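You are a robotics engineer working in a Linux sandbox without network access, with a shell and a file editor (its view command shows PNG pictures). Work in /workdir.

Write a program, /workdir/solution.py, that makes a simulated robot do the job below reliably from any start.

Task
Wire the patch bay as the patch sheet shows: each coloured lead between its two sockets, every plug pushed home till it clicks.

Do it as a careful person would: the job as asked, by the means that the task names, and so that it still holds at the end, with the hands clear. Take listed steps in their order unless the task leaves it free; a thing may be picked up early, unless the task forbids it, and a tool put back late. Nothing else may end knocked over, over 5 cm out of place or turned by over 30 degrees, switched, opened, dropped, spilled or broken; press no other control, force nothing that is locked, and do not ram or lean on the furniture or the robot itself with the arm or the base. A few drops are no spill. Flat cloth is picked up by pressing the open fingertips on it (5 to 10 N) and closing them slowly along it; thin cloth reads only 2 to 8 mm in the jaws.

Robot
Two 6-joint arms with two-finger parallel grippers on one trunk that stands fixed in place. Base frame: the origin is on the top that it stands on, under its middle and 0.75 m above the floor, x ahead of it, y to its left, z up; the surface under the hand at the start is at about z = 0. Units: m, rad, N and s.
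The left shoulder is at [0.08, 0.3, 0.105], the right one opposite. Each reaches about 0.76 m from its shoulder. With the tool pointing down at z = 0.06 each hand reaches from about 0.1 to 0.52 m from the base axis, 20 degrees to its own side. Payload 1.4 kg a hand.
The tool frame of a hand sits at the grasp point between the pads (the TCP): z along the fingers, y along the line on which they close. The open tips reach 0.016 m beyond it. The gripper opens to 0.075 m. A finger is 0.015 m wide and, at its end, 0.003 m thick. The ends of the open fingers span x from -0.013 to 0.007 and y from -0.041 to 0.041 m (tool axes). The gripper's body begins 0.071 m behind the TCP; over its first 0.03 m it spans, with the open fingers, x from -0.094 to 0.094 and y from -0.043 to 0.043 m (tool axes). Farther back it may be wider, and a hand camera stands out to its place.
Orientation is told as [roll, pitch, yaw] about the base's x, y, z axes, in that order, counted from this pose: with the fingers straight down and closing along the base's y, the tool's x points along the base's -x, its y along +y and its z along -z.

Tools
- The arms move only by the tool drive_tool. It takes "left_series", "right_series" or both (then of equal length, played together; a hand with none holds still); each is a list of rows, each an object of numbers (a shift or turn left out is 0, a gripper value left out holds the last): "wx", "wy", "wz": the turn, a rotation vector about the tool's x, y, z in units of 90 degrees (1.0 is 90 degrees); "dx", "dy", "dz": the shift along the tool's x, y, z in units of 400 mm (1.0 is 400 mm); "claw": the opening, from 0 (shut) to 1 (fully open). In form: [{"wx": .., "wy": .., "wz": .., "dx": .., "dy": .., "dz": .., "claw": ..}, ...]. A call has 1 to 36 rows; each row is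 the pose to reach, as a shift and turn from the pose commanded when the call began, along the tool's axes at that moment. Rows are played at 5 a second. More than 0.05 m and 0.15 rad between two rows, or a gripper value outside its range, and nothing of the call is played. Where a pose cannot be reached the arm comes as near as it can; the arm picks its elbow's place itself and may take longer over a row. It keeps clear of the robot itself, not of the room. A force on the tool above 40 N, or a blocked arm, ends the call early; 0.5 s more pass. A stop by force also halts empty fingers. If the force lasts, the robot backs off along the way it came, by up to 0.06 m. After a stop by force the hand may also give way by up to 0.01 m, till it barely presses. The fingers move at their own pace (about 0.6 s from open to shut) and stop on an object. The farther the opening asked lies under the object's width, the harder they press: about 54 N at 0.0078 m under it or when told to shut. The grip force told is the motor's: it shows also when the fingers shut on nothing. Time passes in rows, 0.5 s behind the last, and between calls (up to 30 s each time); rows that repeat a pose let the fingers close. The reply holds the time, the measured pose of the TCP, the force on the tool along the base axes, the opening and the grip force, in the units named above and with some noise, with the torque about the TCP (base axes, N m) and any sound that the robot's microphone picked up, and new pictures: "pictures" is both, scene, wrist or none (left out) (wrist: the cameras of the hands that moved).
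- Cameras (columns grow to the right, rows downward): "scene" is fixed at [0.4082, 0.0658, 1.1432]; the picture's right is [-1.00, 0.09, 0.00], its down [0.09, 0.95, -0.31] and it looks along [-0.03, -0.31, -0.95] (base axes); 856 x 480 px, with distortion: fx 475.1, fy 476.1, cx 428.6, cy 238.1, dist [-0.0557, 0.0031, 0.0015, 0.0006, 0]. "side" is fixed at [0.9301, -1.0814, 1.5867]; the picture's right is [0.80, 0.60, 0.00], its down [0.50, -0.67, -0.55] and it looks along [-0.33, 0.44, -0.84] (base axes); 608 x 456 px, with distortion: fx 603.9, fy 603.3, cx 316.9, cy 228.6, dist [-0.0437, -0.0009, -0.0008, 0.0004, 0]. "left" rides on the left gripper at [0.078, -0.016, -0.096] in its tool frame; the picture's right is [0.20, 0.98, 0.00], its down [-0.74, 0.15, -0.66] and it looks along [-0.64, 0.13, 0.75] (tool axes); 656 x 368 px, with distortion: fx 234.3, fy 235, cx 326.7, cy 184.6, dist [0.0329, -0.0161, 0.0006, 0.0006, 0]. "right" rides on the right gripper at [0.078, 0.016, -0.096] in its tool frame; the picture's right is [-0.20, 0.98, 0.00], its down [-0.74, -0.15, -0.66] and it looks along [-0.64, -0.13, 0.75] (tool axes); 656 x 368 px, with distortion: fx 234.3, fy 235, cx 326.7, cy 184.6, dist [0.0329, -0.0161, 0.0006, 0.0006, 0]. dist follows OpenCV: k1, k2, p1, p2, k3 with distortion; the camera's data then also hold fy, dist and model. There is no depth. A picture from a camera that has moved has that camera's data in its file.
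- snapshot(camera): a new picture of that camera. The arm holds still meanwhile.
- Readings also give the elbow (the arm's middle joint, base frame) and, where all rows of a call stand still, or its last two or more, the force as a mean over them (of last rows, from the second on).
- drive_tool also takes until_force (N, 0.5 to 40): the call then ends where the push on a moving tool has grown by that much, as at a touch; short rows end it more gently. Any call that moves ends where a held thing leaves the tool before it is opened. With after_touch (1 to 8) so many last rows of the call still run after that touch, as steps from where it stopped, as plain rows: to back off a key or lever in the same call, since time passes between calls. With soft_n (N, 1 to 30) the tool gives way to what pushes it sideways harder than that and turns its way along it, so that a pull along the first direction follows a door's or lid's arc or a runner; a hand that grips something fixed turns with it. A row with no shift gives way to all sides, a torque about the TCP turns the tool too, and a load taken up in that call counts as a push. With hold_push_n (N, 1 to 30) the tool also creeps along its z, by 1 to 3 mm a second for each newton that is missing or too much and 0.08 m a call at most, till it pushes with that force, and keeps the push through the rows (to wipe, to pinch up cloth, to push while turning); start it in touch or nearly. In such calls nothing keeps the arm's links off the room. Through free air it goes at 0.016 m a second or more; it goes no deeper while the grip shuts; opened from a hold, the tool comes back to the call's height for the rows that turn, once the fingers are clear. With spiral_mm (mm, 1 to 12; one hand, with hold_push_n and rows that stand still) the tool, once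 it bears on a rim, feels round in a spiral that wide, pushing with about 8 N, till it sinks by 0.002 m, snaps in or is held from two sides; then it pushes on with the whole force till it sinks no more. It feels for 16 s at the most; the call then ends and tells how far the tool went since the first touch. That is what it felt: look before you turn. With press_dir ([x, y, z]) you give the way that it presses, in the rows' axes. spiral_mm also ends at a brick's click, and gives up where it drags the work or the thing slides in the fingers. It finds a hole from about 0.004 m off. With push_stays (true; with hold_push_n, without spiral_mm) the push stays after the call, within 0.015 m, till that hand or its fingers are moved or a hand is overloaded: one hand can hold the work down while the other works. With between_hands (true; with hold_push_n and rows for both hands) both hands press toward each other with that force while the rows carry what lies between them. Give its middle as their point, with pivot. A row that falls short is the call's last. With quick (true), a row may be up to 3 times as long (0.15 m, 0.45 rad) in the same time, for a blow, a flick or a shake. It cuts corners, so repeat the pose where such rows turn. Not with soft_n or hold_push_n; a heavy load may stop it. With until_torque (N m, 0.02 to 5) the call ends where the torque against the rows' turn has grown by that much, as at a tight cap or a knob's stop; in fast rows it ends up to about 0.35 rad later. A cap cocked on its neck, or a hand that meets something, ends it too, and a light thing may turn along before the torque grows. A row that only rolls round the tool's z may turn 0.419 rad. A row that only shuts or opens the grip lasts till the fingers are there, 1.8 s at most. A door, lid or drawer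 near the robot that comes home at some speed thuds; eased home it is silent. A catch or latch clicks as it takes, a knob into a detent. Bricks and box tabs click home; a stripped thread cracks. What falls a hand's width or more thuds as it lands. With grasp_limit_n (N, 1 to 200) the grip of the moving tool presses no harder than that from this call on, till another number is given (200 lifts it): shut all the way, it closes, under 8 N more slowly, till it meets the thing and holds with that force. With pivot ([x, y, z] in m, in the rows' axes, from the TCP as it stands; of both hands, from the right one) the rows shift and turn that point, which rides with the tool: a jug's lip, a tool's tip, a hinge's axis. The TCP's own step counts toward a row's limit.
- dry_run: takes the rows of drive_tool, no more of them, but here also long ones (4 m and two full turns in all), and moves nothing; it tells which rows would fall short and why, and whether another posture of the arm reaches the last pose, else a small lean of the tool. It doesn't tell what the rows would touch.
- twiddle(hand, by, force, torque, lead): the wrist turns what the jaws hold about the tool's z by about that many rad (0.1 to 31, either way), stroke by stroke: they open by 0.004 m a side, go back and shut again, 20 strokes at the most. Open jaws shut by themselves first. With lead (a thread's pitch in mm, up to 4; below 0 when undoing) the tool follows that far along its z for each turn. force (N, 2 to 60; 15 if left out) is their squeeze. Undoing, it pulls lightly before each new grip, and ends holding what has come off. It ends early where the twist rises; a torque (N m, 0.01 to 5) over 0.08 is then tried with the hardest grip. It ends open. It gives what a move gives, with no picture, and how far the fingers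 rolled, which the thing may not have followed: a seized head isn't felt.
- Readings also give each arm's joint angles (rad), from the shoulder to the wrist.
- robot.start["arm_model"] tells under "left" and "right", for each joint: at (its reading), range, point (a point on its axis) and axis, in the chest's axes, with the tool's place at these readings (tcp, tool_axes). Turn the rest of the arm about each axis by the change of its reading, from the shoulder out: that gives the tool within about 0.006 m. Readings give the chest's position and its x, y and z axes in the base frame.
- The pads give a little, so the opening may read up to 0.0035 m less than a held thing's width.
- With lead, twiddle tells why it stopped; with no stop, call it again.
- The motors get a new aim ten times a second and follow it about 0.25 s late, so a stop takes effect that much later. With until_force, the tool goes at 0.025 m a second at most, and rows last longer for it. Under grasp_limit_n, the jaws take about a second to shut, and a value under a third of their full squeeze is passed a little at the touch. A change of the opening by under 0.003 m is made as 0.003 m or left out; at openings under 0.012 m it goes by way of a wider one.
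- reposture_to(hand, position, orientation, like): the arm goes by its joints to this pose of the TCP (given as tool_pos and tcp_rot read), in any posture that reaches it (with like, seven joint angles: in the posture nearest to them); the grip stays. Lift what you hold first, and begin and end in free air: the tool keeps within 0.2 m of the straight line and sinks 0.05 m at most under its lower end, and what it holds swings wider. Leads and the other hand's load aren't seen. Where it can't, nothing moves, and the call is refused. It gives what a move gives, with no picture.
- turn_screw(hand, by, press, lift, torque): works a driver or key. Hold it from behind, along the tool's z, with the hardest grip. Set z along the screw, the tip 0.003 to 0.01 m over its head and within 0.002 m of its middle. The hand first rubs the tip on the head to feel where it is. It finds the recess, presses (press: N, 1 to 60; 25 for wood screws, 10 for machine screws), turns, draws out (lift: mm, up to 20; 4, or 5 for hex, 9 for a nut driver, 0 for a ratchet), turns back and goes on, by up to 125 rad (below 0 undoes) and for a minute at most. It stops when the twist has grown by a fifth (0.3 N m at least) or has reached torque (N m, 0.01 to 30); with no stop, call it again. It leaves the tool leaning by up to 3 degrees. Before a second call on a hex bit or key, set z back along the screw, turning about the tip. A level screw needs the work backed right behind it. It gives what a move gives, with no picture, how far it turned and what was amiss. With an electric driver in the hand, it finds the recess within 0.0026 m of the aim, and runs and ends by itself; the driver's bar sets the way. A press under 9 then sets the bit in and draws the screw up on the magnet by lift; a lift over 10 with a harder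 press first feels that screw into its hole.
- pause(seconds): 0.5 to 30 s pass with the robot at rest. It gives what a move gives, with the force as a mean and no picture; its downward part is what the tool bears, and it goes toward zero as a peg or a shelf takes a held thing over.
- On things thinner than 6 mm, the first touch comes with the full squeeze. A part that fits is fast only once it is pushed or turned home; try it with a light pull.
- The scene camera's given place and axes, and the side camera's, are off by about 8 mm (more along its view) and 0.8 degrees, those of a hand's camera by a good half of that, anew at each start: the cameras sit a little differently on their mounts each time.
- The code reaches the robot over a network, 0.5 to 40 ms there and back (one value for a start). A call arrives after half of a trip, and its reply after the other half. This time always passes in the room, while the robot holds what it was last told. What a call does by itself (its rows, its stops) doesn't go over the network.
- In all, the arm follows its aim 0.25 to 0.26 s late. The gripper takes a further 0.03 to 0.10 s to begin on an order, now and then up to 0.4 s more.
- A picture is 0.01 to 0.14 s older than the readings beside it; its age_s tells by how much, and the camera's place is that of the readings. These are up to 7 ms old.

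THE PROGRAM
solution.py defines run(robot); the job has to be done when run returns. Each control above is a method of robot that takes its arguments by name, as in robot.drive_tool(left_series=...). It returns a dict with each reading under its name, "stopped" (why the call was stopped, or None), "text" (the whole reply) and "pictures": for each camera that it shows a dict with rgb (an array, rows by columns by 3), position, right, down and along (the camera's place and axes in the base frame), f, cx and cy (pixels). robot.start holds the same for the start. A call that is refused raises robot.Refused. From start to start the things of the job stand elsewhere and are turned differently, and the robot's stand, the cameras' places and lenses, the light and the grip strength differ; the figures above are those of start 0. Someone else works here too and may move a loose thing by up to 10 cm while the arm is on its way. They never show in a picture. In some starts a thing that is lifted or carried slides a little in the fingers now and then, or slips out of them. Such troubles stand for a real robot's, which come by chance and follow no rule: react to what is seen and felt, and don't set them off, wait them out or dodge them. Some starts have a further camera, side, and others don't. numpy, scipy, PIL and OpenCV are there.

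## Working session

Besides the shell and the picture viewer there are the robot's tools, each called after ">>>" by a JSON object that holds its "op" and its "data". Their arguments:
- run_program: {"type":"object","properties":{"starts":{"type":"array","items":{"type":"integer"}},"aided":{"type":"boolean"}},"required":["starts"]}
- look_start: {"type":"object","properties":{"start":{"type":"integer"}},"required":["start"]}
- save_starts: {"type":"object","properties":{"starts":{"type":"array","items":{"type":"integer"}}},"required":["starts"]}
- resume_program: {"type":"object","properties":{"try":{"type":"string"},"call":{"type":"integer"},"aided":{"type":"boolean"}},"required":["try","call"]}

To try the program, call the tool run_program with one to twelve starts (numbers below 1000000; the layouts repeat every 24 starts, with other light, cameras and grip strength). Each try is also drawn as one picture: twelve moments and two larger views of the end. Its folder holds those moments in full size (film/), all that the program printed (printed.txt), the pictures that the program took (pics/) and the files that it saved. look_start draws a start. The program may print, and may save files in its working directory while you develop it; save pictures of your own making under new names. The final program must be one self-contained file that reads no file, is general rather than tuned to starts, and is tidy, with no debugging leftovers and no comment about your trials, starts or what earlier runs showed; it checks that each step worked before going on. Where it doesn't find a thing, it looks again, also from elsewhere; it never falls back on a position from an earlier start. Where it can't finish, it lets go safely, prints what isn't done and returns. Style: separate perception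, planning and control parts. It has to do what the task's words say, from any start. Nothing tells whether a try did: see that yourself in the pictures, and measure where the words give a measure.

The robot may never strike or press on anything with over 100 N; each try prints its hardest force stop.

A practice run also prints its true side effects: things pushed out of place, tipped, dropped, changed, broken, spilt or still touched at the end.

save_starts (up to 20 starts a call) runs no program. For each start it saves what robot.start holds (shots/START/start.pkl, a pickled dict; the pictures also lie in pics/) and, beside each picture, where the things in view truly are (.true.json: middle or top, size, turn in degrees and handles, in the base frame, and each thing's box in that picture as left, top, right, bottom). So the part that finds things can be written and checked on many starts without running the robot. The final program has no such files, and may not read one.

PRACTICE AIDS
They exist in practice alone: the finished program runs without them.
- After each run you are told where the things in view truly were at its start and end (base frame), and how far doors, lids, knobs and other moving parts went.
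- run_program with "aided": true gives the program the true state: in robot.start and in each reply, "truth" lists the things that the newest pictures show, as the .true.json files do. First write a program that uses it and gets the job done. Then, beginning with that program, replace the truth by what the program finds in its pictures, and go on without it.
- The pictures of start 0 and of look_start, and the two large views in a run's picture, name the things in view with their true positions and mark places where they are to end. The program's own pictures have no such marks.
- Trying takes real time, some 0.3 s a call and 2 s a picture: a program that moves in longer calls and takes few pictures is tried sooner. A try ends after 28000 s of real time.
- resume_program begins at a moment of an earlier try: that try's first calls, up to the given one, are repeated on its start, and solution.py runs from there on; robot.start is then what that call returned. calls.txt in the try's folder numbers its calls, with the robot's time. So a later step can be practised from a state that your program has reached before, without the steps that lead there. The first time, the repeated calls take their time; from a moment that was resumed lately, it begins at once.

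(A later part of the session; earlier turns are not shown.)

```bash
cd /workdir && ls && cat src/85_fitter.py
```

```text
bay0.py
build.py
cal.pkl
cal1.py
cal2.py
cal3.pkl
cal3.py
cal4.py
cal5.py
cal6.py
cases.pkl
core.py
dev.py
dry2.pkl
ds.py
e1.py
e10.py
e11.py
e12.py
e13.py
e14.py
e15.py
e16.py
e16lib.py
e17.py
e18.py
e19.py
e2.py
e20.py
e21.py
e22.py
e23.py
e24.py
e25.py
e26.py
e27.py
e28.py
e29.py
e3.py
e4.py
e5.py
e6.py
e7.py
e8.py
e9.py
ev.py
geo0.py
hang.pkl
kin0.py
lib0.py
lv.py
m1.py
m2.py
m3.py
m4.py
m5.py
m6.py
m7.py
m8.py
mont.py
out35.pkl
p40.py
p41.py
p46.py
p49.py
p50.py
p51.py
pics
pv.py
runs
sh.sh
sh2.py
shots
smoke.py
solution.py
src
src_034
src_036
src_039
src_043
src_045
src_046
start0
sub.py
sv.py
t1.py
t10.py
t11.py
t12.py
t13.py
t14.py
t15.py
t16.py
t17.py
t18.py
t19.py
t2.py
t20.py
t21.py
t22.py
t23.py
t24.py
t25.py
t26.py
t27.py
t28.py
t29.py
t3.py
t30.py
t31.py
t32.py
t33.py
t34.py
t35.py
t36.py
t37.py
t38.py
t39.py
t4.py
t40.py
t41.py
t42.py
t43.py
t44.py
t45.py
t46.npy
t46.py
t47.py
t48.py
t49.py
t5.py
t50.py
t51.py
t52.py
t53.py
t54.py
t55.py
t56.py
t57.py
t58.py
t59.py
t6.py
t60.py
t61.py
t62.py
t7.py
t8.py
t9.py
tl.py
tr.py
tt.sh
v
vr.py
vw.py
vz.py
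zp.py
# =============================================================================
# Control: plugs and sockets
# =============================================================================

# Where the tip of a lead's free plug hangs from the held one (ahead, aside), and how far from it that plug stands upright.
HANGING_APART, STANDING_APART = np.array([0.004, 0.047]), 0.057
PRESS_TILT = 15.0


class Fitter:
    """Sets held plugs into sockets, takes upright ones, and presses them home."""

    # How far cables may keep the hand off its aim: while it sets a plug in, and while it reaches for one.
    MOST_DRAG, MOST_BRUSH = 0.032, 0.014
    LANDINGS = 8

    def __init__(self, hand, room):
        self.hand, self.room = hand, room
        self.filled = {}
        self.home = set()
        self.full_width, self.boot_hold = 0.0, BOOT + 0.0015

    def look(self, *goals, **options):
        """A picture whose pose is corrected by the empty sockets in it."""
        view = self.hand.look(*goals, **options)
        view.sockets, _ = fix_view(view, self.room.bay, self.empty())
        return view

    def empty(self):
        return [number for number in range(len(SOCKETS)) if number not in self.filled]

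    def check_held(self, colour):
        if not holds_barrel(self.hand):
            raise Trouble(f"the {colour} plug slipped from the fingers")

    def upright(self, held, place, heading):
        return tool_at(held.tip, place, heading, upright_tilt(held))

    def land(self, colour, held, number, beside, heading, side):
        """Lower the lead so that its free plug drops into the socket beside, and bring the held one just over its own socket.

        After a miss the lead is lifted and set down anew. Gives the held plug as it sits now, and the free plug or None.
        """
        hand, (hole, spot) = self.hand, self.room.holes[[number, beside]]
        axes = ahead(heading + np.array([0, 90 * side]))
        place = spot - HANGING_APART @ axes
        way = [carry_pose(self.room, held.tip, place * [1, 1, 0] + CARRY_HEIGHT * UP, heading, upright_tilt(held))]
        guesses = cycle(np.array([(-0.02, 0.012), (-0.01, -0.025), (0.03, 0.013)]) @ axes)
        for attempt in range(self.LANDINGS):
            way += [carry_pose(self.room, held.tip, place + height * UP, heading, upright_tilt(held)) for height in (0.175, 0.125)]
            hand.move(*way[:-1], step=0.025, calm=True, rest=1)
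            self.check_held(colour)
            self.full_width = hand.width
            view = self.look(way[-1], self.upright(held, place + 0.035 * UP, heading), step=0.02, angle_step=0.08, calm=True)
            free = self.find_standing(view, colour, spot, 0.035, place)
            last = attempt == self.LANDINGS - 1
            if last or not free or free.score < 1 or will_stand(free, spot, hole, attempt):
                view = self.look(self.upright(held, place + 0.02 * UP, heading), self.upright(held, hole + 0.012 * UP, heading), step=0.012)
                self.check_held(colour)
                held, free = held_plug([view], colour, held, 0.004), self.find_standing(view, colour, spot, 0.035, hole)
                if last or free and will_stand(free, spot, hole, attempt):
                    return held, free
            way = [self.upright(held, place + 0.11 * UP, heading)]
            place = place + (landing_shift(free, spot) if free else next(guesses))
            place = hole + (place - hole) * min(1, 0.06 / norm(place - hole))

    def find_standing(self, view, colour, spot, reach, shun):
        """The plug that rests on the bay or in a socket round the spot, other than that over shun."""
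        plugs = []
        for reach, most_lean, enough in ((reach, 27, 1.0), (0.06, 65, 0.8)):
            plugs += [plug for plug in standing_plugs(view, colour, spot, reach, self.room.holes[self.empty()], most_lean)
                      if norm((plug.middle - shun)[:2]) > 0.018]
            if plugs and distinct(plugs)[0].score > enough:
                return distinct(plugs)[0]
        return None

    def find_free(self, view, colour, near, hole):
        """The plug that stands near a point, beside its partner in the hole, if it is upright enough to be taken."""
        plug = self.find_standing(view, colour, near, 0.02, hole)
        return plug if plug and plug.lean < 36 and plug.score > 0.88 else None

    def step_back(self, colour, free, hole):
        """Back off from the plug just seated in the hole. Gives its partner as it stands now, or None if that has fallen."""
        views = self.hand.seen, self.look(self.behind(self.hand.aim, 0.028), step=0.02)
        return self.find_free(views[1], colour, free.tip, hole) or self.find_free(views[0], colour, free.tip, hole)

    def seat(self, colour, held, number, heading):
        """Set the held plug into the socket, as far as its first catch, and let go. Gives it as it sits, or None."""
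        hand, hole = self.hand, self.room.holes[number]
        axes, misses, drift = ahead(heading + np.array([0, 90])), [], np.zeros(2)
        for _ in range(14):
            held, tip = self.align(colour, held, hole + (likeliest_hole(misses) - drift) @ axes, heading)
            height = tip[2] - hole[2]
            if hand.held_back(self.MOST_DRAG) or abs(height) > 0.014:
                break
            top, start = hand.aim, hand.pose.to_world(held.tip)
            depth = self.push_in(held, height, heading)
            if depth > 0.006:
                gripped = holds_barrel(hand)
                hand.move(hand.pose, step=0.02)
                plug = seated_plug([self.look(claw=NARROW)], colour, hole)
                if not gripped and plug.score < 0.7:
                    raise Trouble(f"the {colour} plug slipped from the fingers")
                self.filled[number] = colour
                return plug
            self.check_held(colour)
            slide = axes @ (hand.pose.to_world(held.tip) - start)
            misses.append(axes @ (tip - hole) + slide)
            drift += 0.5 * (slide - drift)
            hand.move(top.shifted(0.005 * UP), step=0.01)
        return None

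    def push_in(self, held, height, heading):
        """Lower the held plug with a growing push, rocking it where it binds. Gives how deep it went."""
        hand = self.hand
        top, start, sunk = hand.aim, hand.pose.to_world(held.tip)[2], 0.003
        mouth = held.at(TIP - 0.005)
        for force, rocks in ((1.5, 0), (2.0, 0), (4.0, 0), (6.0, 0), (6.0, 4), (7.0, 7)):
            goal = top.shifted(-(sunk + 0.005) * UP)
            leans = np.radians(rocks) * np.array([[1, 0], [-1, 0], [0, 0.5], [0, -0.5], [0, 0]] if rocks else [[0, 0]])
            goals = [Pose.placing(mouth, goal.to_world(mouth), turn(lean @ [ahead(heading + 90), ahead(heading)]) @ goal.R) for lean in leans]
            hand.move(*(hand.arm.braced(goal, held.tip, -force * UP) for goal in goals), step=0.007, angle_step=0.05, rest=1)
            sunk = start - hand.pose.to_world(held.tip)[2]
            depth = sunk - height - 0.0005 * force
            if depth > 0.0155 or force > 1.5 and depth < 0.003:
                break
        return depth

    def align(self, colour, held, target, heading):
        """Bring the held plug's tip just over the target. Gives the plug, and where its tip is."""
        hand, views = self.hand, []
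        goal = self.upright(held, target + 0.008 * UP, heading)
        for attempt in range(7):
            views.append(self.look(goal, step=0.008))
            self.check_held(colour)
            held = held_plug(views[-3:], colour, held, 0.003 if attempt else 0.004)
            plug = held.moved(views[-1].tool)
            error = target + 0.004 * UP - plug.tip
            aligned = norm(error[:2]) < 0.0008 + 0.0002 * attempt and abs(error[2]) < 0.005 and plug.lean < 2.5 + attempt
            if aligned or hand.held_back(self.MOST_DRAG):
                break
            righting = np.cross(plug.axis, -UP) * (plug.lean > 1.5)
            goal = Pose.placing(held.tip, hand.aim.to_world(held.tip) + error, turn(righting) @ hand.aim.R)
        return held, plug.tip

    def take_upright(self, plug, heading, find, claw, again):
        """Take a plug that stands about as given; find(view) tells how it does. Gives it in the tool's frame, or None.

        When it is tried again, the camera looks from higher up and the fingers go in farther.
        """
        hand = self.hand
        for _ in range(3):
            way = square_way(hand.aim, self.behind(grasp_pose(plug, heading), 0.032 + 0.01 * again, 15 * again), heading)
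            view = self.look(*way[1:], step=0.02, claw=claw)
            if hand.held_back(self.MOST_BRUSH):
                hand.move(*way[-2::-1], step=0.02)
                return None
            before, plug = plug, find(view)
            if plug is None:
                return None
            if norm(plug.at(-0.017) - before.at(-0.017)) < 0.012:
                break
        goal = grasp_pose(plug, heading).shifted(hand.pose.p - view.tool.p + 0.004 * again * ahead(heading))
        hand.move(goal, step=0.012, rest=1)
        if not hand.held_back(self.MOST_BRUSH):
            if norm(goal.p - hand.pose.p) > 0.004:
                hand.move(hand.aim.shifted(goal.p - hand.pose.p), step=0.01, rest=1)
            guess = plug.moved(hand.pose.shifted(view.tool.p - view.reckoned.p).inverse())
            hand.move(claw=0, rest=2)
            if 0.008 < hand.width < self.full_width - 0.0005:
                hand.move(claw=SLACK, rest=1)
                hand.move(hand.aim.shifted(0.005 * ahead(heading)), rest=1)
                hand.move(claw=0, rest=2)
            if holds_barrel(hand):
                return Plug(guess.middle * [1, 0, 1], guess.axis * [1, 0, 1])
            hand.move(claw=claw, rest=1)
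        hand.move(way[-1], step=0.02)
        return None

    def behind(self, pose, distance, nod=0):
        """The pose drawn back and a little up, with the camera raised by nod degrees, or more where it is too near the robot."""
        heading, _ = stance_of(pose)
        place = pose.to_world(PAD) - distance * ahead(heading) + 0.008 * UP
        poses = Pose.placing(PAD, place, turn(np.radians(np.arange(nod, 45, 3))[:, None] * ahead(heading + 90)) @ pose.R)
        gaps = np.minimum(self.room.clearance(poses), 0.004)
        return poses[int(gaps.argmax())]

    def back_off(self):
        self.hand.move(self.behind(self.hand.aim, 0.028), step=0.02)

    def withdraw(self, number):
        """Get clear of the plug in a socket, and rise behind it.

        The front corner of a finger may have passed through a loop of cable, so it is first lowered and drawn back.
        """
        hand = self.hand
        heading, tilt = stance_of(hand.aim)
        stations = ((np.interp(tilt, [15, 50], [-0.03, 0.004]), 0.178, min(tilt, 26)), (0.03, 0.178, 26), (0.03, 0.27, 33))
        hand.move(*(stance_near(self.room, CORNER, self.room.holes[number] * [1, 1, 0] - back * ahead(heading) + height * UP, heading, slant)
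                    for back, height, slant in stations), step=0.025)

    def draw_out(self, colour, held):
        """Lift the held plug till its tip is clear of the bay's top."""
        hand, start = self.hand, self.hand.pose
        goal = start.shifted((BAY_HEIGHT + 0.014 - start.to_world(held.tip)[2]) * UP)
        for force in (0.0, 6.0, 12.0):
            hand.move(hand.arm.braced(goal, held.tip, force * UP), step=0.012)
            self.check_held(colour)
            if hand.pose.to_world(held.tip)[2] > BAY_HEIGHT + 0.003:
                return
        raise Trouble(f"the {colour} plug would not come out")

    def press(self, colour, number, plug, heading):
        """Push the plug in a socket home, coming from above and going back there. Tells whether it clicked."""
        hand, hole = self.hand, self.room.holes[number]
        hand.move(tool_at(FINGERTIP, hole * [1, 1, 0] + 0.14 * UP, heading, PRESS_TILT), step=0.025, claw=AJAR)
        for _ in range(2):
            if number not in self.home and self.take_boot(colour, hole, plug, heading):
                self.bear_down(number)
        self.withdraw(number)
        return number in self.home

    def bear_down(self, number):
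        """Push on the shoulder of the plug whose boot is in the fingers, harder and harder till it clicks."""
        hand = self.hand
        top, hand.heard = hand.pose, ""
        for force in (6, 14, 19, 24):
            sunk = top.p[2] - hand.pose.p[2]
            hand.move(hand.arm.braced(top.shifted(-(sunk + 0.004) * UP), FINGERTIP, -force * UP), step=0.012, rest=1)
            if "snap" in hand.heard:
                self.home.add(number)
                break
        hand.move(hand.pose, step=0.02)
        hand.move(claw=NARROW, rest=1, grasp_limit_n=200)

    def take_boot(self, colour, hole, plug, heading):
        """Close the fingertips lightly on the boot of a plug in a socket, and stand it straight."""
        hand = self.hand
        view = self.look(tool_at(FINGERTIP, plug.at(self.boot_hold), heading, PRESS_TILT), step=0.015, claw=NARROW)
        for _ in range(3):
            seen = seated_plug([view], colour, hole)
            plug = seen if seen.score > 0.6 else plug
            for _ in range(2):
                error = plug.at(self.boot_hold) - view.tool.to_world(FINGERTIP)
                if norm(error) > 0.0016 and norm(hand.aim.p - hand.pose.p) < 0.018:
                    view = self.look(hand.aim.shifted(error))
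            hand.move(claw=0, rest=2, grasp_limit_n=6)
            if 0.0055 < hand.width < 0.0108:
                if plug.lean > 2.5:
                    hand.move(hand.aim.shifted((hole - plug.at(BOOT)) * [1, 1, 0]), rest=1)
                return True
            self.boot_hold = np.clip(self.boot_hold + (-0.0025 if hand.width > 0.008 else 0.0025), BOOT_END, SHOULDER)
            view = self.look(claw=NARROW, grasp_limit_n=200)
        return False

    def leave(self):
        """Rise till the fingertips are above the loops."""
        heading, _ = stance_of(self.hand.aim)
        place = self.hand.aim.to_world(PAD) * [1, 1, 0] - 0.01 * ahead(heading) + 0.23 * UP
        self.hand.move(stance_near(self.room, PAD, place, heading, 30.0), step=0.03)
```

```bash
cd /workdir && cat src/90_job.py && cat build.py && cat e24.py && cat dev.py
```

```text
# =============================================================================
# The job
# =============================================================================

class Job:
    """Surveys the scene, plans the wiring and carries it out step by step."""

    MOST_SETBACKS = 5

    def __init__(self, robot):
        self.robot = robot
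        self.hand = Hand(robot, "right")
        self.scout = Scout(robot, self.hand)
        self.setbacks, self.left_out = Counter(), set()

    def survey(self):
        hand, scout = self.hand, self.scout
        idle = Hand(self.robot, "left")
        idle.move(Pose(idle.pose.p + [-0.05, 0.11, 0.09], attitude(0, 10)))
        hand.move(Pose([max(hand.pose.p[0], 0.31), hand.pose.p[1], 0.14], attitude(0, 5)))
        bay = scout.calibrate(scout.find_bay())
        stand, self.wiring = scout.read_sheet(bay)
        self.room = Room(bay, stand, hand.arm)
        self.picker = Picker(hand, self.room, scout)
        self.fitter = Fitter(hand, self.room)

    def advance(self):
        """Try the next step. Tells whether there is any use in going on."""
        step = next_step(self.wiring, self.fitter.filled, self.fitter.home, self.left_out)
        if step is None:
            return False
        verb, colour, sockets = step
        try:
            getattr(self, verb)(colour, *sockets)
        except (Trouble, self.robot.Refused) as trouble:
            print(f"Setback: {trouble}")
            self.let_go()
            self.setbacks[colour] += 1
            if self.setbacks[colour] >= self.MOST_SETBACKS:
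                self.left_out.add(colour)
                return colour not in self.fitter.filled.values()
        return True

    def let_go(self):
        """Open the fingers and rise."""
        self.let_go_at = self.hand.pose.to_world(PAD)
        self.hand.move(claw=WIDE, rest=1, grasp_limit_n=200)
        if self.room.gaps(self.let_go_at) < 0.06 and BAY_HEIGHT < self.let_go_at[2]:
            self.fitter.back_off()
            self.fitter.leave()
        else:
            self.picker.let_go()

    def heading_at(self, place):
        taken = [number for number in self.fitter.filled if norm((self.room.holes[number] - place)[:2]) > 0.01]
        return best_heading(self.room, place, taken)

    def come_behind(self, place):
        heading = self.heading_at(place)
        above = place * [1, 1, 0] - 0.036 * ahead(heading) + 0.22 * UP
        travel(self.hand, self.room, stance_near(self.room, PAD, above, heading, 40.0), claw=WIDE)
        return heading

    def bring(self, colour, near, far):
        """Take a lead from the table and set both its plugs into sockets."""
        held, side = self.picker.take(colour)
        anchor, beside = (near, near + ROW + 1)[::side]
        held, anchored = self.set_in(colour, held, side, anchor, beside)
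        if not anchored:
            self.picker.lay_down(colour, held, side)
            raise Trouble(f"the {colour} lead would not stand on the bay")
        self.finish(colour, held, far if side == 1 and upright_tilt(held) < 56 else beside)

    def set_in(self, colour, held, side, anchor, beside):
        """Seat the held plug with its partner standing by, and take that. After a failure the lead hangs again.

        Gives the plug that is then in the jaws, and whether it worked.
        """
        hand, fitter, hole = self.hand, self.fitter, self.room.holes[anchor]
        heading = self.heading_at(hole)
        for _ in range(2):
            held, free = fitter.land(colour, held, anchor, beside, heading, side)
            if plug := free and free.lean < 27 and fitter.seat(colour, held, anchor, heading):
                if (free := fitter.step_back(colour, free, hole)) and (taken := self.take_free(colour, free, anchor, heading)):
                    return taken, True
                held = self.unplug(colour, anchor, plug, heading)
            hand.move(*hoisting(hand, self.room, held), step=0.035, calm=True)
        return held, False

    def retrieve(self, colour, anchor):
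        """Seat the free plug of a lead that has one end in a socket. Failing that, take the lead out and lay it down."""
        holes, fitter = self.room.holes, self.fitter
        spot = holes[anchor] + STANDING_APART * unit((self.let_go_at - holes[anchor]) * [1, 1, 0])
        heading = self.come_behind(spot)
        if held := self.take_free(colour, Plug.through(spot, TIP, -UP), anchor, heading):
            goals = [number for number in fitter.empty() if number // ROW != anchor // ROW]
            return self.finish(colour, held, min(goals, key=lambda number: norm(holes[number] - self.hand.pose.to_world(held.tip))))
        fitter.leave()
        held = self.unplug(colour, anchor, loose_in(holes[anchor]), self.come_behind(holes[anchor]))
        self.picker.lay_down(colour, held, self.picker.hoist(colour, held, 1, []))

    def shift(self, colour, start, goal):
        """Move a plug from one socket to another in its row."""
        hole = self.room.holes[start]
        held = self.unplug(colour, start, loose_in(hole), self.come_behind(hole))
        self.finish(colour, held, goal, way_round(self.room, start, goal, self.fitter.filled))

    def press(self, colour, number):
        """Push home a plug that sits in its socket."""
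        fitter, hole = self.fitter, self.room.holes[number]
        pressed = fitter.press(colour, number, loose_in(hole), self.come_behind(hole))
        fitter.leave()
        if not pressed:
            raise Trouble(f"one of the {colour} plugs would not go home")

    def take_free(self, colour, plug, anchor, heading):
        """Take and lift the plug that stands on the bay beside its seated partner. Gives it in the tool's frame, or None."""
        fitter, hole = self.fitter, self.room.holes[anchor]
        heading = facing_heading(self.room, plug, hole, heading) or heading
        for again, claw in enumerate((0.54, 0.78)):
            held = fitter.take_upright(plug, heading, lambda view: fitter.find_free(view, colour, plug.tip, hole), claw, again)
            if held is not None:
                fitter.draw_out(colour, held)
                return held
        return None

    def unplug(self, colour, number, plug, heading):
        """Take a plug out of its socket. Gives it in the tool's frame."""
        fitter, hole = self.fitter, self.room.holes[number]
        for again in range(2):
            held = fitter.take_upright(plug, heading, lambda view: seated_plug([view], colour, hole), WIDE, again)
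            if held is not None:
                fitter.draw_out(colour, held)
                del fitter.filled[number]
                fitter.home.discard(number)
                return held
        raise Trouble(f"the {colour} plug could not be taken out of its socket")

    def finish(self, colour, held, number, way=()):
        """Carry the held plug along the way to a socket, and press it home if it is to stay there."""
        fitter, way = self.fitter, [*way, self.room.holes[number] + 0.015 * UP]
        heading = self.heading_at(way[-1])
        self.hand.move(*(fitter.upright(held, place, self.heading_at(place)) for place in way), step=0.015, angle_step=0.1)
        plug = fitter.seat(colour, held, number, heading)
        if plug is None:
            raise Trouble(f"the {colour} plug would not go into its socket")
        fitter.withdraw(number)
        if due_for_pressing(self.wiring, fitter.filled, number):
            fitter.press(colour, number, plug, heading)
        fitter.leave()

    def inspect(self):
        """Look over the bay from the robot's side, and note which plugs are plainly home and which are plainly not."""
        hand, fitter, views = self.hand, self.fitter, []
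        for pose in lookouts(self.room):
            travel(hand, self.room, pose, claw=1)
            views.append(fitter.look(rest=0))
        for number, colour in fitter.filled.items():
            plug = max((seated_plug([view], colour, self.room.holes[number]) for view in views), key=lambda plug: plug.score)
            proud = plug.at(SHAFT)[2] - BAY_HEIGHT
            if plug.score > 0.8 and proud < 0.004:
                fitter.home.add(number)
            elif plug.score < 0.55 or plug.score > 0.8 and proud > 0.008:
                fitter.home.discard(number)

    def unfinished(self):
        """The colours whose plugs aren't both home in their sockets."""
        fitter = self.fitter
        return [colour for colour, sockets in self.wiring.items()
                if not all(fitter.filled.get(number) == colour and number in fitter.home for number in sockets)]

    def work(self):
        """Wire the bay and look it over; go on once more where that shows something left to do."""
        for _ in range(2):
            while self.advance():
                pass
            self.inspect()
            if not self.unfinished():
                break

    def rest(self):
        """Take the hand well away from the bay and the sheet."""
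        travel(self.hand, self.room, Pose(self.room.bay.p * [1, 1, 0] + [0.06, 0.27, 0.22], attitude(0, 10)), claw=1)


def run(robot):
    job = Job(robot)
    try:
        job.survey()
    except (Trouble, robot.Refused) as trouble:
        print(f"Not done: nothing is wired, because {trouble}.")
        return
    try:
        job.work()
    except (Trouble, robot.Refused) as trouble:
        print(f"Stopped: {trouble}.")
        job.let_go()
    job.rest()
    left = job.unfinished()
    print(f"Not done: the leads that aren't home are {', '.join(left)}." if left else "Done: every plug is home in its socket.")
import glob,sys
src=''.join(open(f).read() for f in sorted(glob.glob('/workdir/src/[0-9]*.py')))
open('/workdir/core.py','w').write(src.rstrip()+'\n')
if len(sys.argv)>1:
    open('/workdir/solution.py','w').write((src+''.join(open('/workdir/'+f).read()+'\n' for f in sys.argv[1:] if f!='final')).rstrip()+'\n')
import ast,builtins
t=ast.parse(open('/workdir/solution.py').read());defs=set(dir(builtins))
for n in ast.walk(t):
    if isinstance(n,ast.Name) and not isinstance(n.ctx,ast.Load): defs.add(n.id)
    elif isinstance(n,(ast.FunctionDef,ast.ClassDef)): defs.add(n.name)
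    elif isinstance(n,ast.arg): defs.add(n.arg)
    elif isinstance(n,ast.alias): defs.add((n.asname or n.name).split('.')[0])
    elif isinstance(n,ast.ExceptHandler) and n.name: defs.add(n.name)
print('undefined:',sorted({n.id for n in ast.walk(t) if isinstance(n,ast.Name) and n.id not in defs}))
def main(robot):
    if robot.start['clock']>0: job,i=restore(robot);JOB[0]=job
    else:
        job=JOB[0]=Job(robot);record(robot.start);job.survey();i=0
        say('bay',mm(job.room.bay.p,1),'sheet corner',mm(job.room.stand.to_world([0,0.17,0])),job.wiring)
    adv=Job.advance;I=[i]
    def advance(job):
        job.hand.move();checkpoint(job,I[0]);I[0]+=1;step=next_step(job.wiring,job.fitter.filled,job.fitter.home,job.left_out)
        if I[0]>LAST: raise KeyboardInterrupt
        r=adv(job)
        if step: note(step[0][0]+step[1][:2],f"{job.hand.reply['clock']:.0f}")
        return r
    Job.advance=advance
    try: job.work()
    except KeyboardInterrupt: pass
    job.rest();note('left',job.unfinished())
LAST=40
# ---- development harness (not part of the final program)
import pickle, time, os, copy, glob, traceback, io
from collections import namedtuple
np.set_printoptions(precision=4,suppress=True,linewidth=170)
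KEYS=('clock','left_','right_','chest ')
def extra(r): return ' | '.join(l for l in r['text'].split('\n') if not l.startswith(KEYS+('stops so far',)) and 'joints allow' not in l)
STACK=[];CALL=[0];TRUTH=[[]];JOB=[None];NOTES=[]
def say(*a):
    with open('trace.txt','a') as f: print(*a,file=f)
def note(*a):
    s=' '.join(str(x) for x in a);NOTES.append(s);say('##',s)
def mm(v,d=0): return '['+' '.join(f'{x*1000:.{d}f}' for x in v)+']'
def taxis(t):
    y=np.radians(t['yaw']);k=np.radians(t['tilt'])
    return np.array([-np.sin(y)*np.sin(k),np.cos(y)*np.sin(k),-np.cos(k)])
def tplugs(col): return [Plug(t['centre'],taxis(t)) for t in TRUTH[0] if t['name']==col+' jack plug']
def ypr(R):
    a=Rotation.from_matrix(R@FINGERS_DOWN).as_euler('ZYX',degrees=True);return f'{a[0]:.0f}/{-a[1]:.0f}/{a[2]:.0f}'
def record(r,**k):
    d={a:b for a,b in r.items() if a!='pictures'};d['pictures']={n:{a:(b if a!='rgb' else cv2.imencode('.png',b)[1]) for a,b in p.items()} for n,p in r.get('pictures',{}).items()}
    d.update(k,call=CALL[0],tag='.'.join(STACK))
    with open('log.pkl','ab') as f: pickle.dump(d,f)
    if r.get('truth') and r.get('pictures'): TRUTH[0]=r['truth']
class Wrap:
    def __init__(s,robot): s.r=robot;s.start=robot.start;s.Refused=robot.Refused
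    def drive_tool(s,**k):
        r=s.r.drive_tool(**k);CALL[0]+=1;return r
    def dry_run(s,**k):
        r=s.r.dry_run(**k);CALL[0]+=1;return r
    def snapshot(s,**k):
        r=s.r.snapshot(**k);CALL[0]+=1;record(r);say(CALL[0],'snapshot',k);return r
_play=Hand.play
def play(self,readings,claw,**o):
    ok=_play(self,readings,claw,**o);r=self.reply;a=self.arm
    record(r,side=self.side,command=(self.command.p,self.command.R),cal=(a.offsets,a.mount,a.shift),filled=dict(JOB[0].fitter.filled) if hasattr(JOB[0],'fitter') else {})
    P=self.pose;x=extra(r)
    say(f"{CALL[0]} {'.'.join(STACK[-2:])} t={r['clock']:.0f} p={mm(P.to_world(PAD))} {ypr(P.R)} e={mm(self.reading.p-self.command.p)} w={self.width*1000:.1f} {x[:220]}")
    if r['stopped'] or 'short by' in x or r.get('heard') not in (None,'','snap'): note(CALL[0],'.'.join(STACK[-1:]),re.sub(r'right hand out of reach.*?can: |stops so far[^|]*\| |\(right hand\)| \(1 is at the shoulder\)','',x)[:70])
    return ok
Hand.play=play
def short(x):
    if isinstance(x,Plug): return f'P({mm(x.middle,1)} {x.axis.round(2)} {x.score:.2f})'.replace('  ',' ')
    if isinstance(x,Clutter): return ''
    if isinstance(x,Grasp): return f'G({mm(x.spot)} {x.place} {x.aside} {x.heading:.0f}/{x.tilt:.0f})'
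    if isinstance(x,(tuple,list)): return '('+', '.join(short(y) for y in x)+')'
    if isinstance(x,float): return f'{x:.4f}'
    if isinstance(x,Pose): return f'{mm(x.p,1)}'
    if isinstance(x,View): return 'view'
    return str(x)[:60]
def traced(cls,name):
    f=getattr(cls,name)
    def g(*a,**k):
        STACK.append(name)
        try:
            r=f(*a,**k)
            if r is not None or name in('pinch','take_upright','find_standing'): say('   <',name,short(r))
            return r
        finally: STACK.pop()
    setattr(cls,name,g)
for cls in (Scout,Picker,Fitter,Job):
    for name,f in list(vars(cls).items()):
        if callable(f) and not name.startswith('_') and name not in ('look','upright','check_held','in_jaws','settle','empty','behind','close_look','heading_at','scene','spot_lead','look_for_plugs','advance','work','unfinished','find_free'): traced(cls,name)
_g=TablePlanner.grasp
def _grasp(*a,**k):
    r=_g(*a,**k);say('    grasp',short(r));return r
TablePlanner.grasp=_grasp
def versus(p,col):
    T=tplugs(col)
    if not T: return ''
    t=min(T,key=lambda t:norm(t.middle-p.middle));d=max((t.axis,t.axis*[-1,-1,1]),key=lambda d:d@p.axis)
    return f'err {mm(p.middle-t.middle,1)} tip {mm(p.tip-t.middle-TIP*d,1)} {np.degrees(np.arccos(min(1,d@p.axis))):.0f}deg'
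def truths(col): return ' T:'+' '.join(f'{mm(t.middle)}/{t.lean:.0f}' for t in tplugs(col)) if tplugs(col) else ''
def spy(name):
    f=globals()[name]
    def g(v,col,*a,**k):
        r=f(v,col,*a,**k);P=r if isinstance(r,list) else [r]
        if name=='held_plug':
            w=r.moved(v[-1].tool);say(f'     held th={upright_tilt(r):.0f} {mm(r.middle,1)} {r.score:.2f} tip {mm(w.tip,1)} lean {w.lean:.1f}',versus(w,col),'n',len(getattr(v[-1],'sockets',[])),'fix',mm(v[-1].tool.p-v[-1].reckoned.p,1),truths(col))
        else: say('    ',name,col,*[f'{mm(p.middle)}/{p.lean:.0f} {p.score:.2f} {versus(p,col)};' for p in P[:2]],truths(col))
        return r
    globals()[name]=g
_hs=hanging_side
def hanging_side(V,col,held,e):
    v=V[-1];r=_hs(V,col,held,e);T=sorted(tplugs(col),key=lambda t:t.middle[2]);say('     hanging',r,truths(col),mm(v.tool.to_own(T[0].middle)) if T else '');return r
for n in ('held_plug','lying_plugs','standing_plugs','seated_plug'): spy(n)
def _get(s): return {k:v for k,v in vars(s).items() if k not in('logs','grey','open','channels')}
def _set(s,d):
    vars(s).update(d);s.open=np.ones(s.rgb.shape[:2],np.float32);s.logs=np.log(s.rgb.astype(np.float32)+6);s.grey=np.log(s.rgb.mean(axis=2,dtype=np.float32)+12);s.channels={}
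View.__getstate__=_get;View.__setstate__=_set
class Pk(pickle.Pickler):
    def persistent_id(s,o):
        if isinstance(o,Wrap): return 'robot'
        if isinstance(o,dict) and 'pictures' in o: return 'reply'
        if isinstance(o,type) and o.__module__==Job.__module__: return 'c'+o.__name__
def checkpoint(job,i):
    r=job.hand.reply;b=io.BytesIO();Pk(b).dump((job,i));open(f'ck_{CALL[0]:04d}_{r["clock"]:.1f}_{r["right_tool_pos"][0]:.4f}_{r["right_tool_pos"][1]:.4f}.pkl','wb').write(b.getvalue());say('CHECKPOINT',i,'call',CALL[0])
def restore(robot,pattern='*/ck_*'):
    r=robot.start;F=glob.glob(f'/workdir/runs/{pattern}.pkl')
    def d(f):
        c,x,y=map(float,os.path.basename(f)[:-4].split('_')[2:]);return abs(c-r['clock'])/100+abs(x-r['right_tool_pos'][0])+abs(y-r['right_tool_pos'][1])
    f=min(F,key=d);print('resume',f[14:],round(d(f),4));CALL[0]=int(os.path.basename(f).split('_')[1])
    class U(pickle.Unpickler):
        def persistent_load(s,k): return robot if k=='robot' else r if k=='reply' else globals()[k[1:]]
    job,i=U(open(f,'rb')).load();job.room.arm=job.hand.arm
    return job,i
import builtins;_print=builtins.print
def print(*a,**k):
    if not k and str(a[0]).startswith('Setback'): note(CALL[0],*a)
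    else: _print(*a,**k)
def run(robot):
    robot=Wrap(robot);t=time.process_time()
    try: main(robot)
    except Trouble as e: note('TROUBLE',CALL[0],e)
    except Exception: note(re.sub(r'\s*[~^]{3,}','',traceback.format_exc())[-400:])
    print(' ; '.join(NOTES)[-900:]);print('cpu',round(time.process_time()-t))
WATCH=[False];EVERY=[]
def watch(job,y=-0.11):
    if WATCH[0]: return
    h=Hand(job.robot,'left');r=job.robot.dry_run if 0 else None
    h.reply=job.hand.reply;h.command=h.reading
    h.move(Pose([0.45,0.2,0.22],attitude(-50,35)),Pose([0.47,y,0.15],attitude(-85,50)),claw=0);WATCH[0]=True
_play2=Hand.play
def play2(self,readings,claw,**o):
    if not(WATCH[0] and self.side=='right'): return _play2(self,readings,claw,**o)
    n=4 if STACK and STACK[-1] in EVERY else 99;ok=True
    while readings and ok:
        part,readings=readings[:n],readings[n:]
        ok=_play2(self,part,claw,**(dict(o,pictures='none') if readings else o))
        if STACK[-1:] not in (['align'],['bear_down'],['push_in']): self.robot.snapshot(camera='left')
    return ok
Hand.play=play2
```

```bash
cd /workdir && sed -i 's/np.array(\[0.004, 0.047\]), 0.057/np.array([0.009, 0.041]), 0.057/' src/85_fitter.py && grep -n "HANGING_APART" src/*.py && python3 build.py dev.py e24.py && timeout 500 python3 smoke.py | tail -3; cp -r src src_052
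```

```text
src/85_fitter.py:6:HANGING_APART, STANDING_APART = np.array([0.009, 0.041]), 0.057
src/85_fitter.py:46:        place = spot - HANGING_APART @ axes
undefined: []
TROUBLE 11 the sockets could not be made out
cpu 1
```

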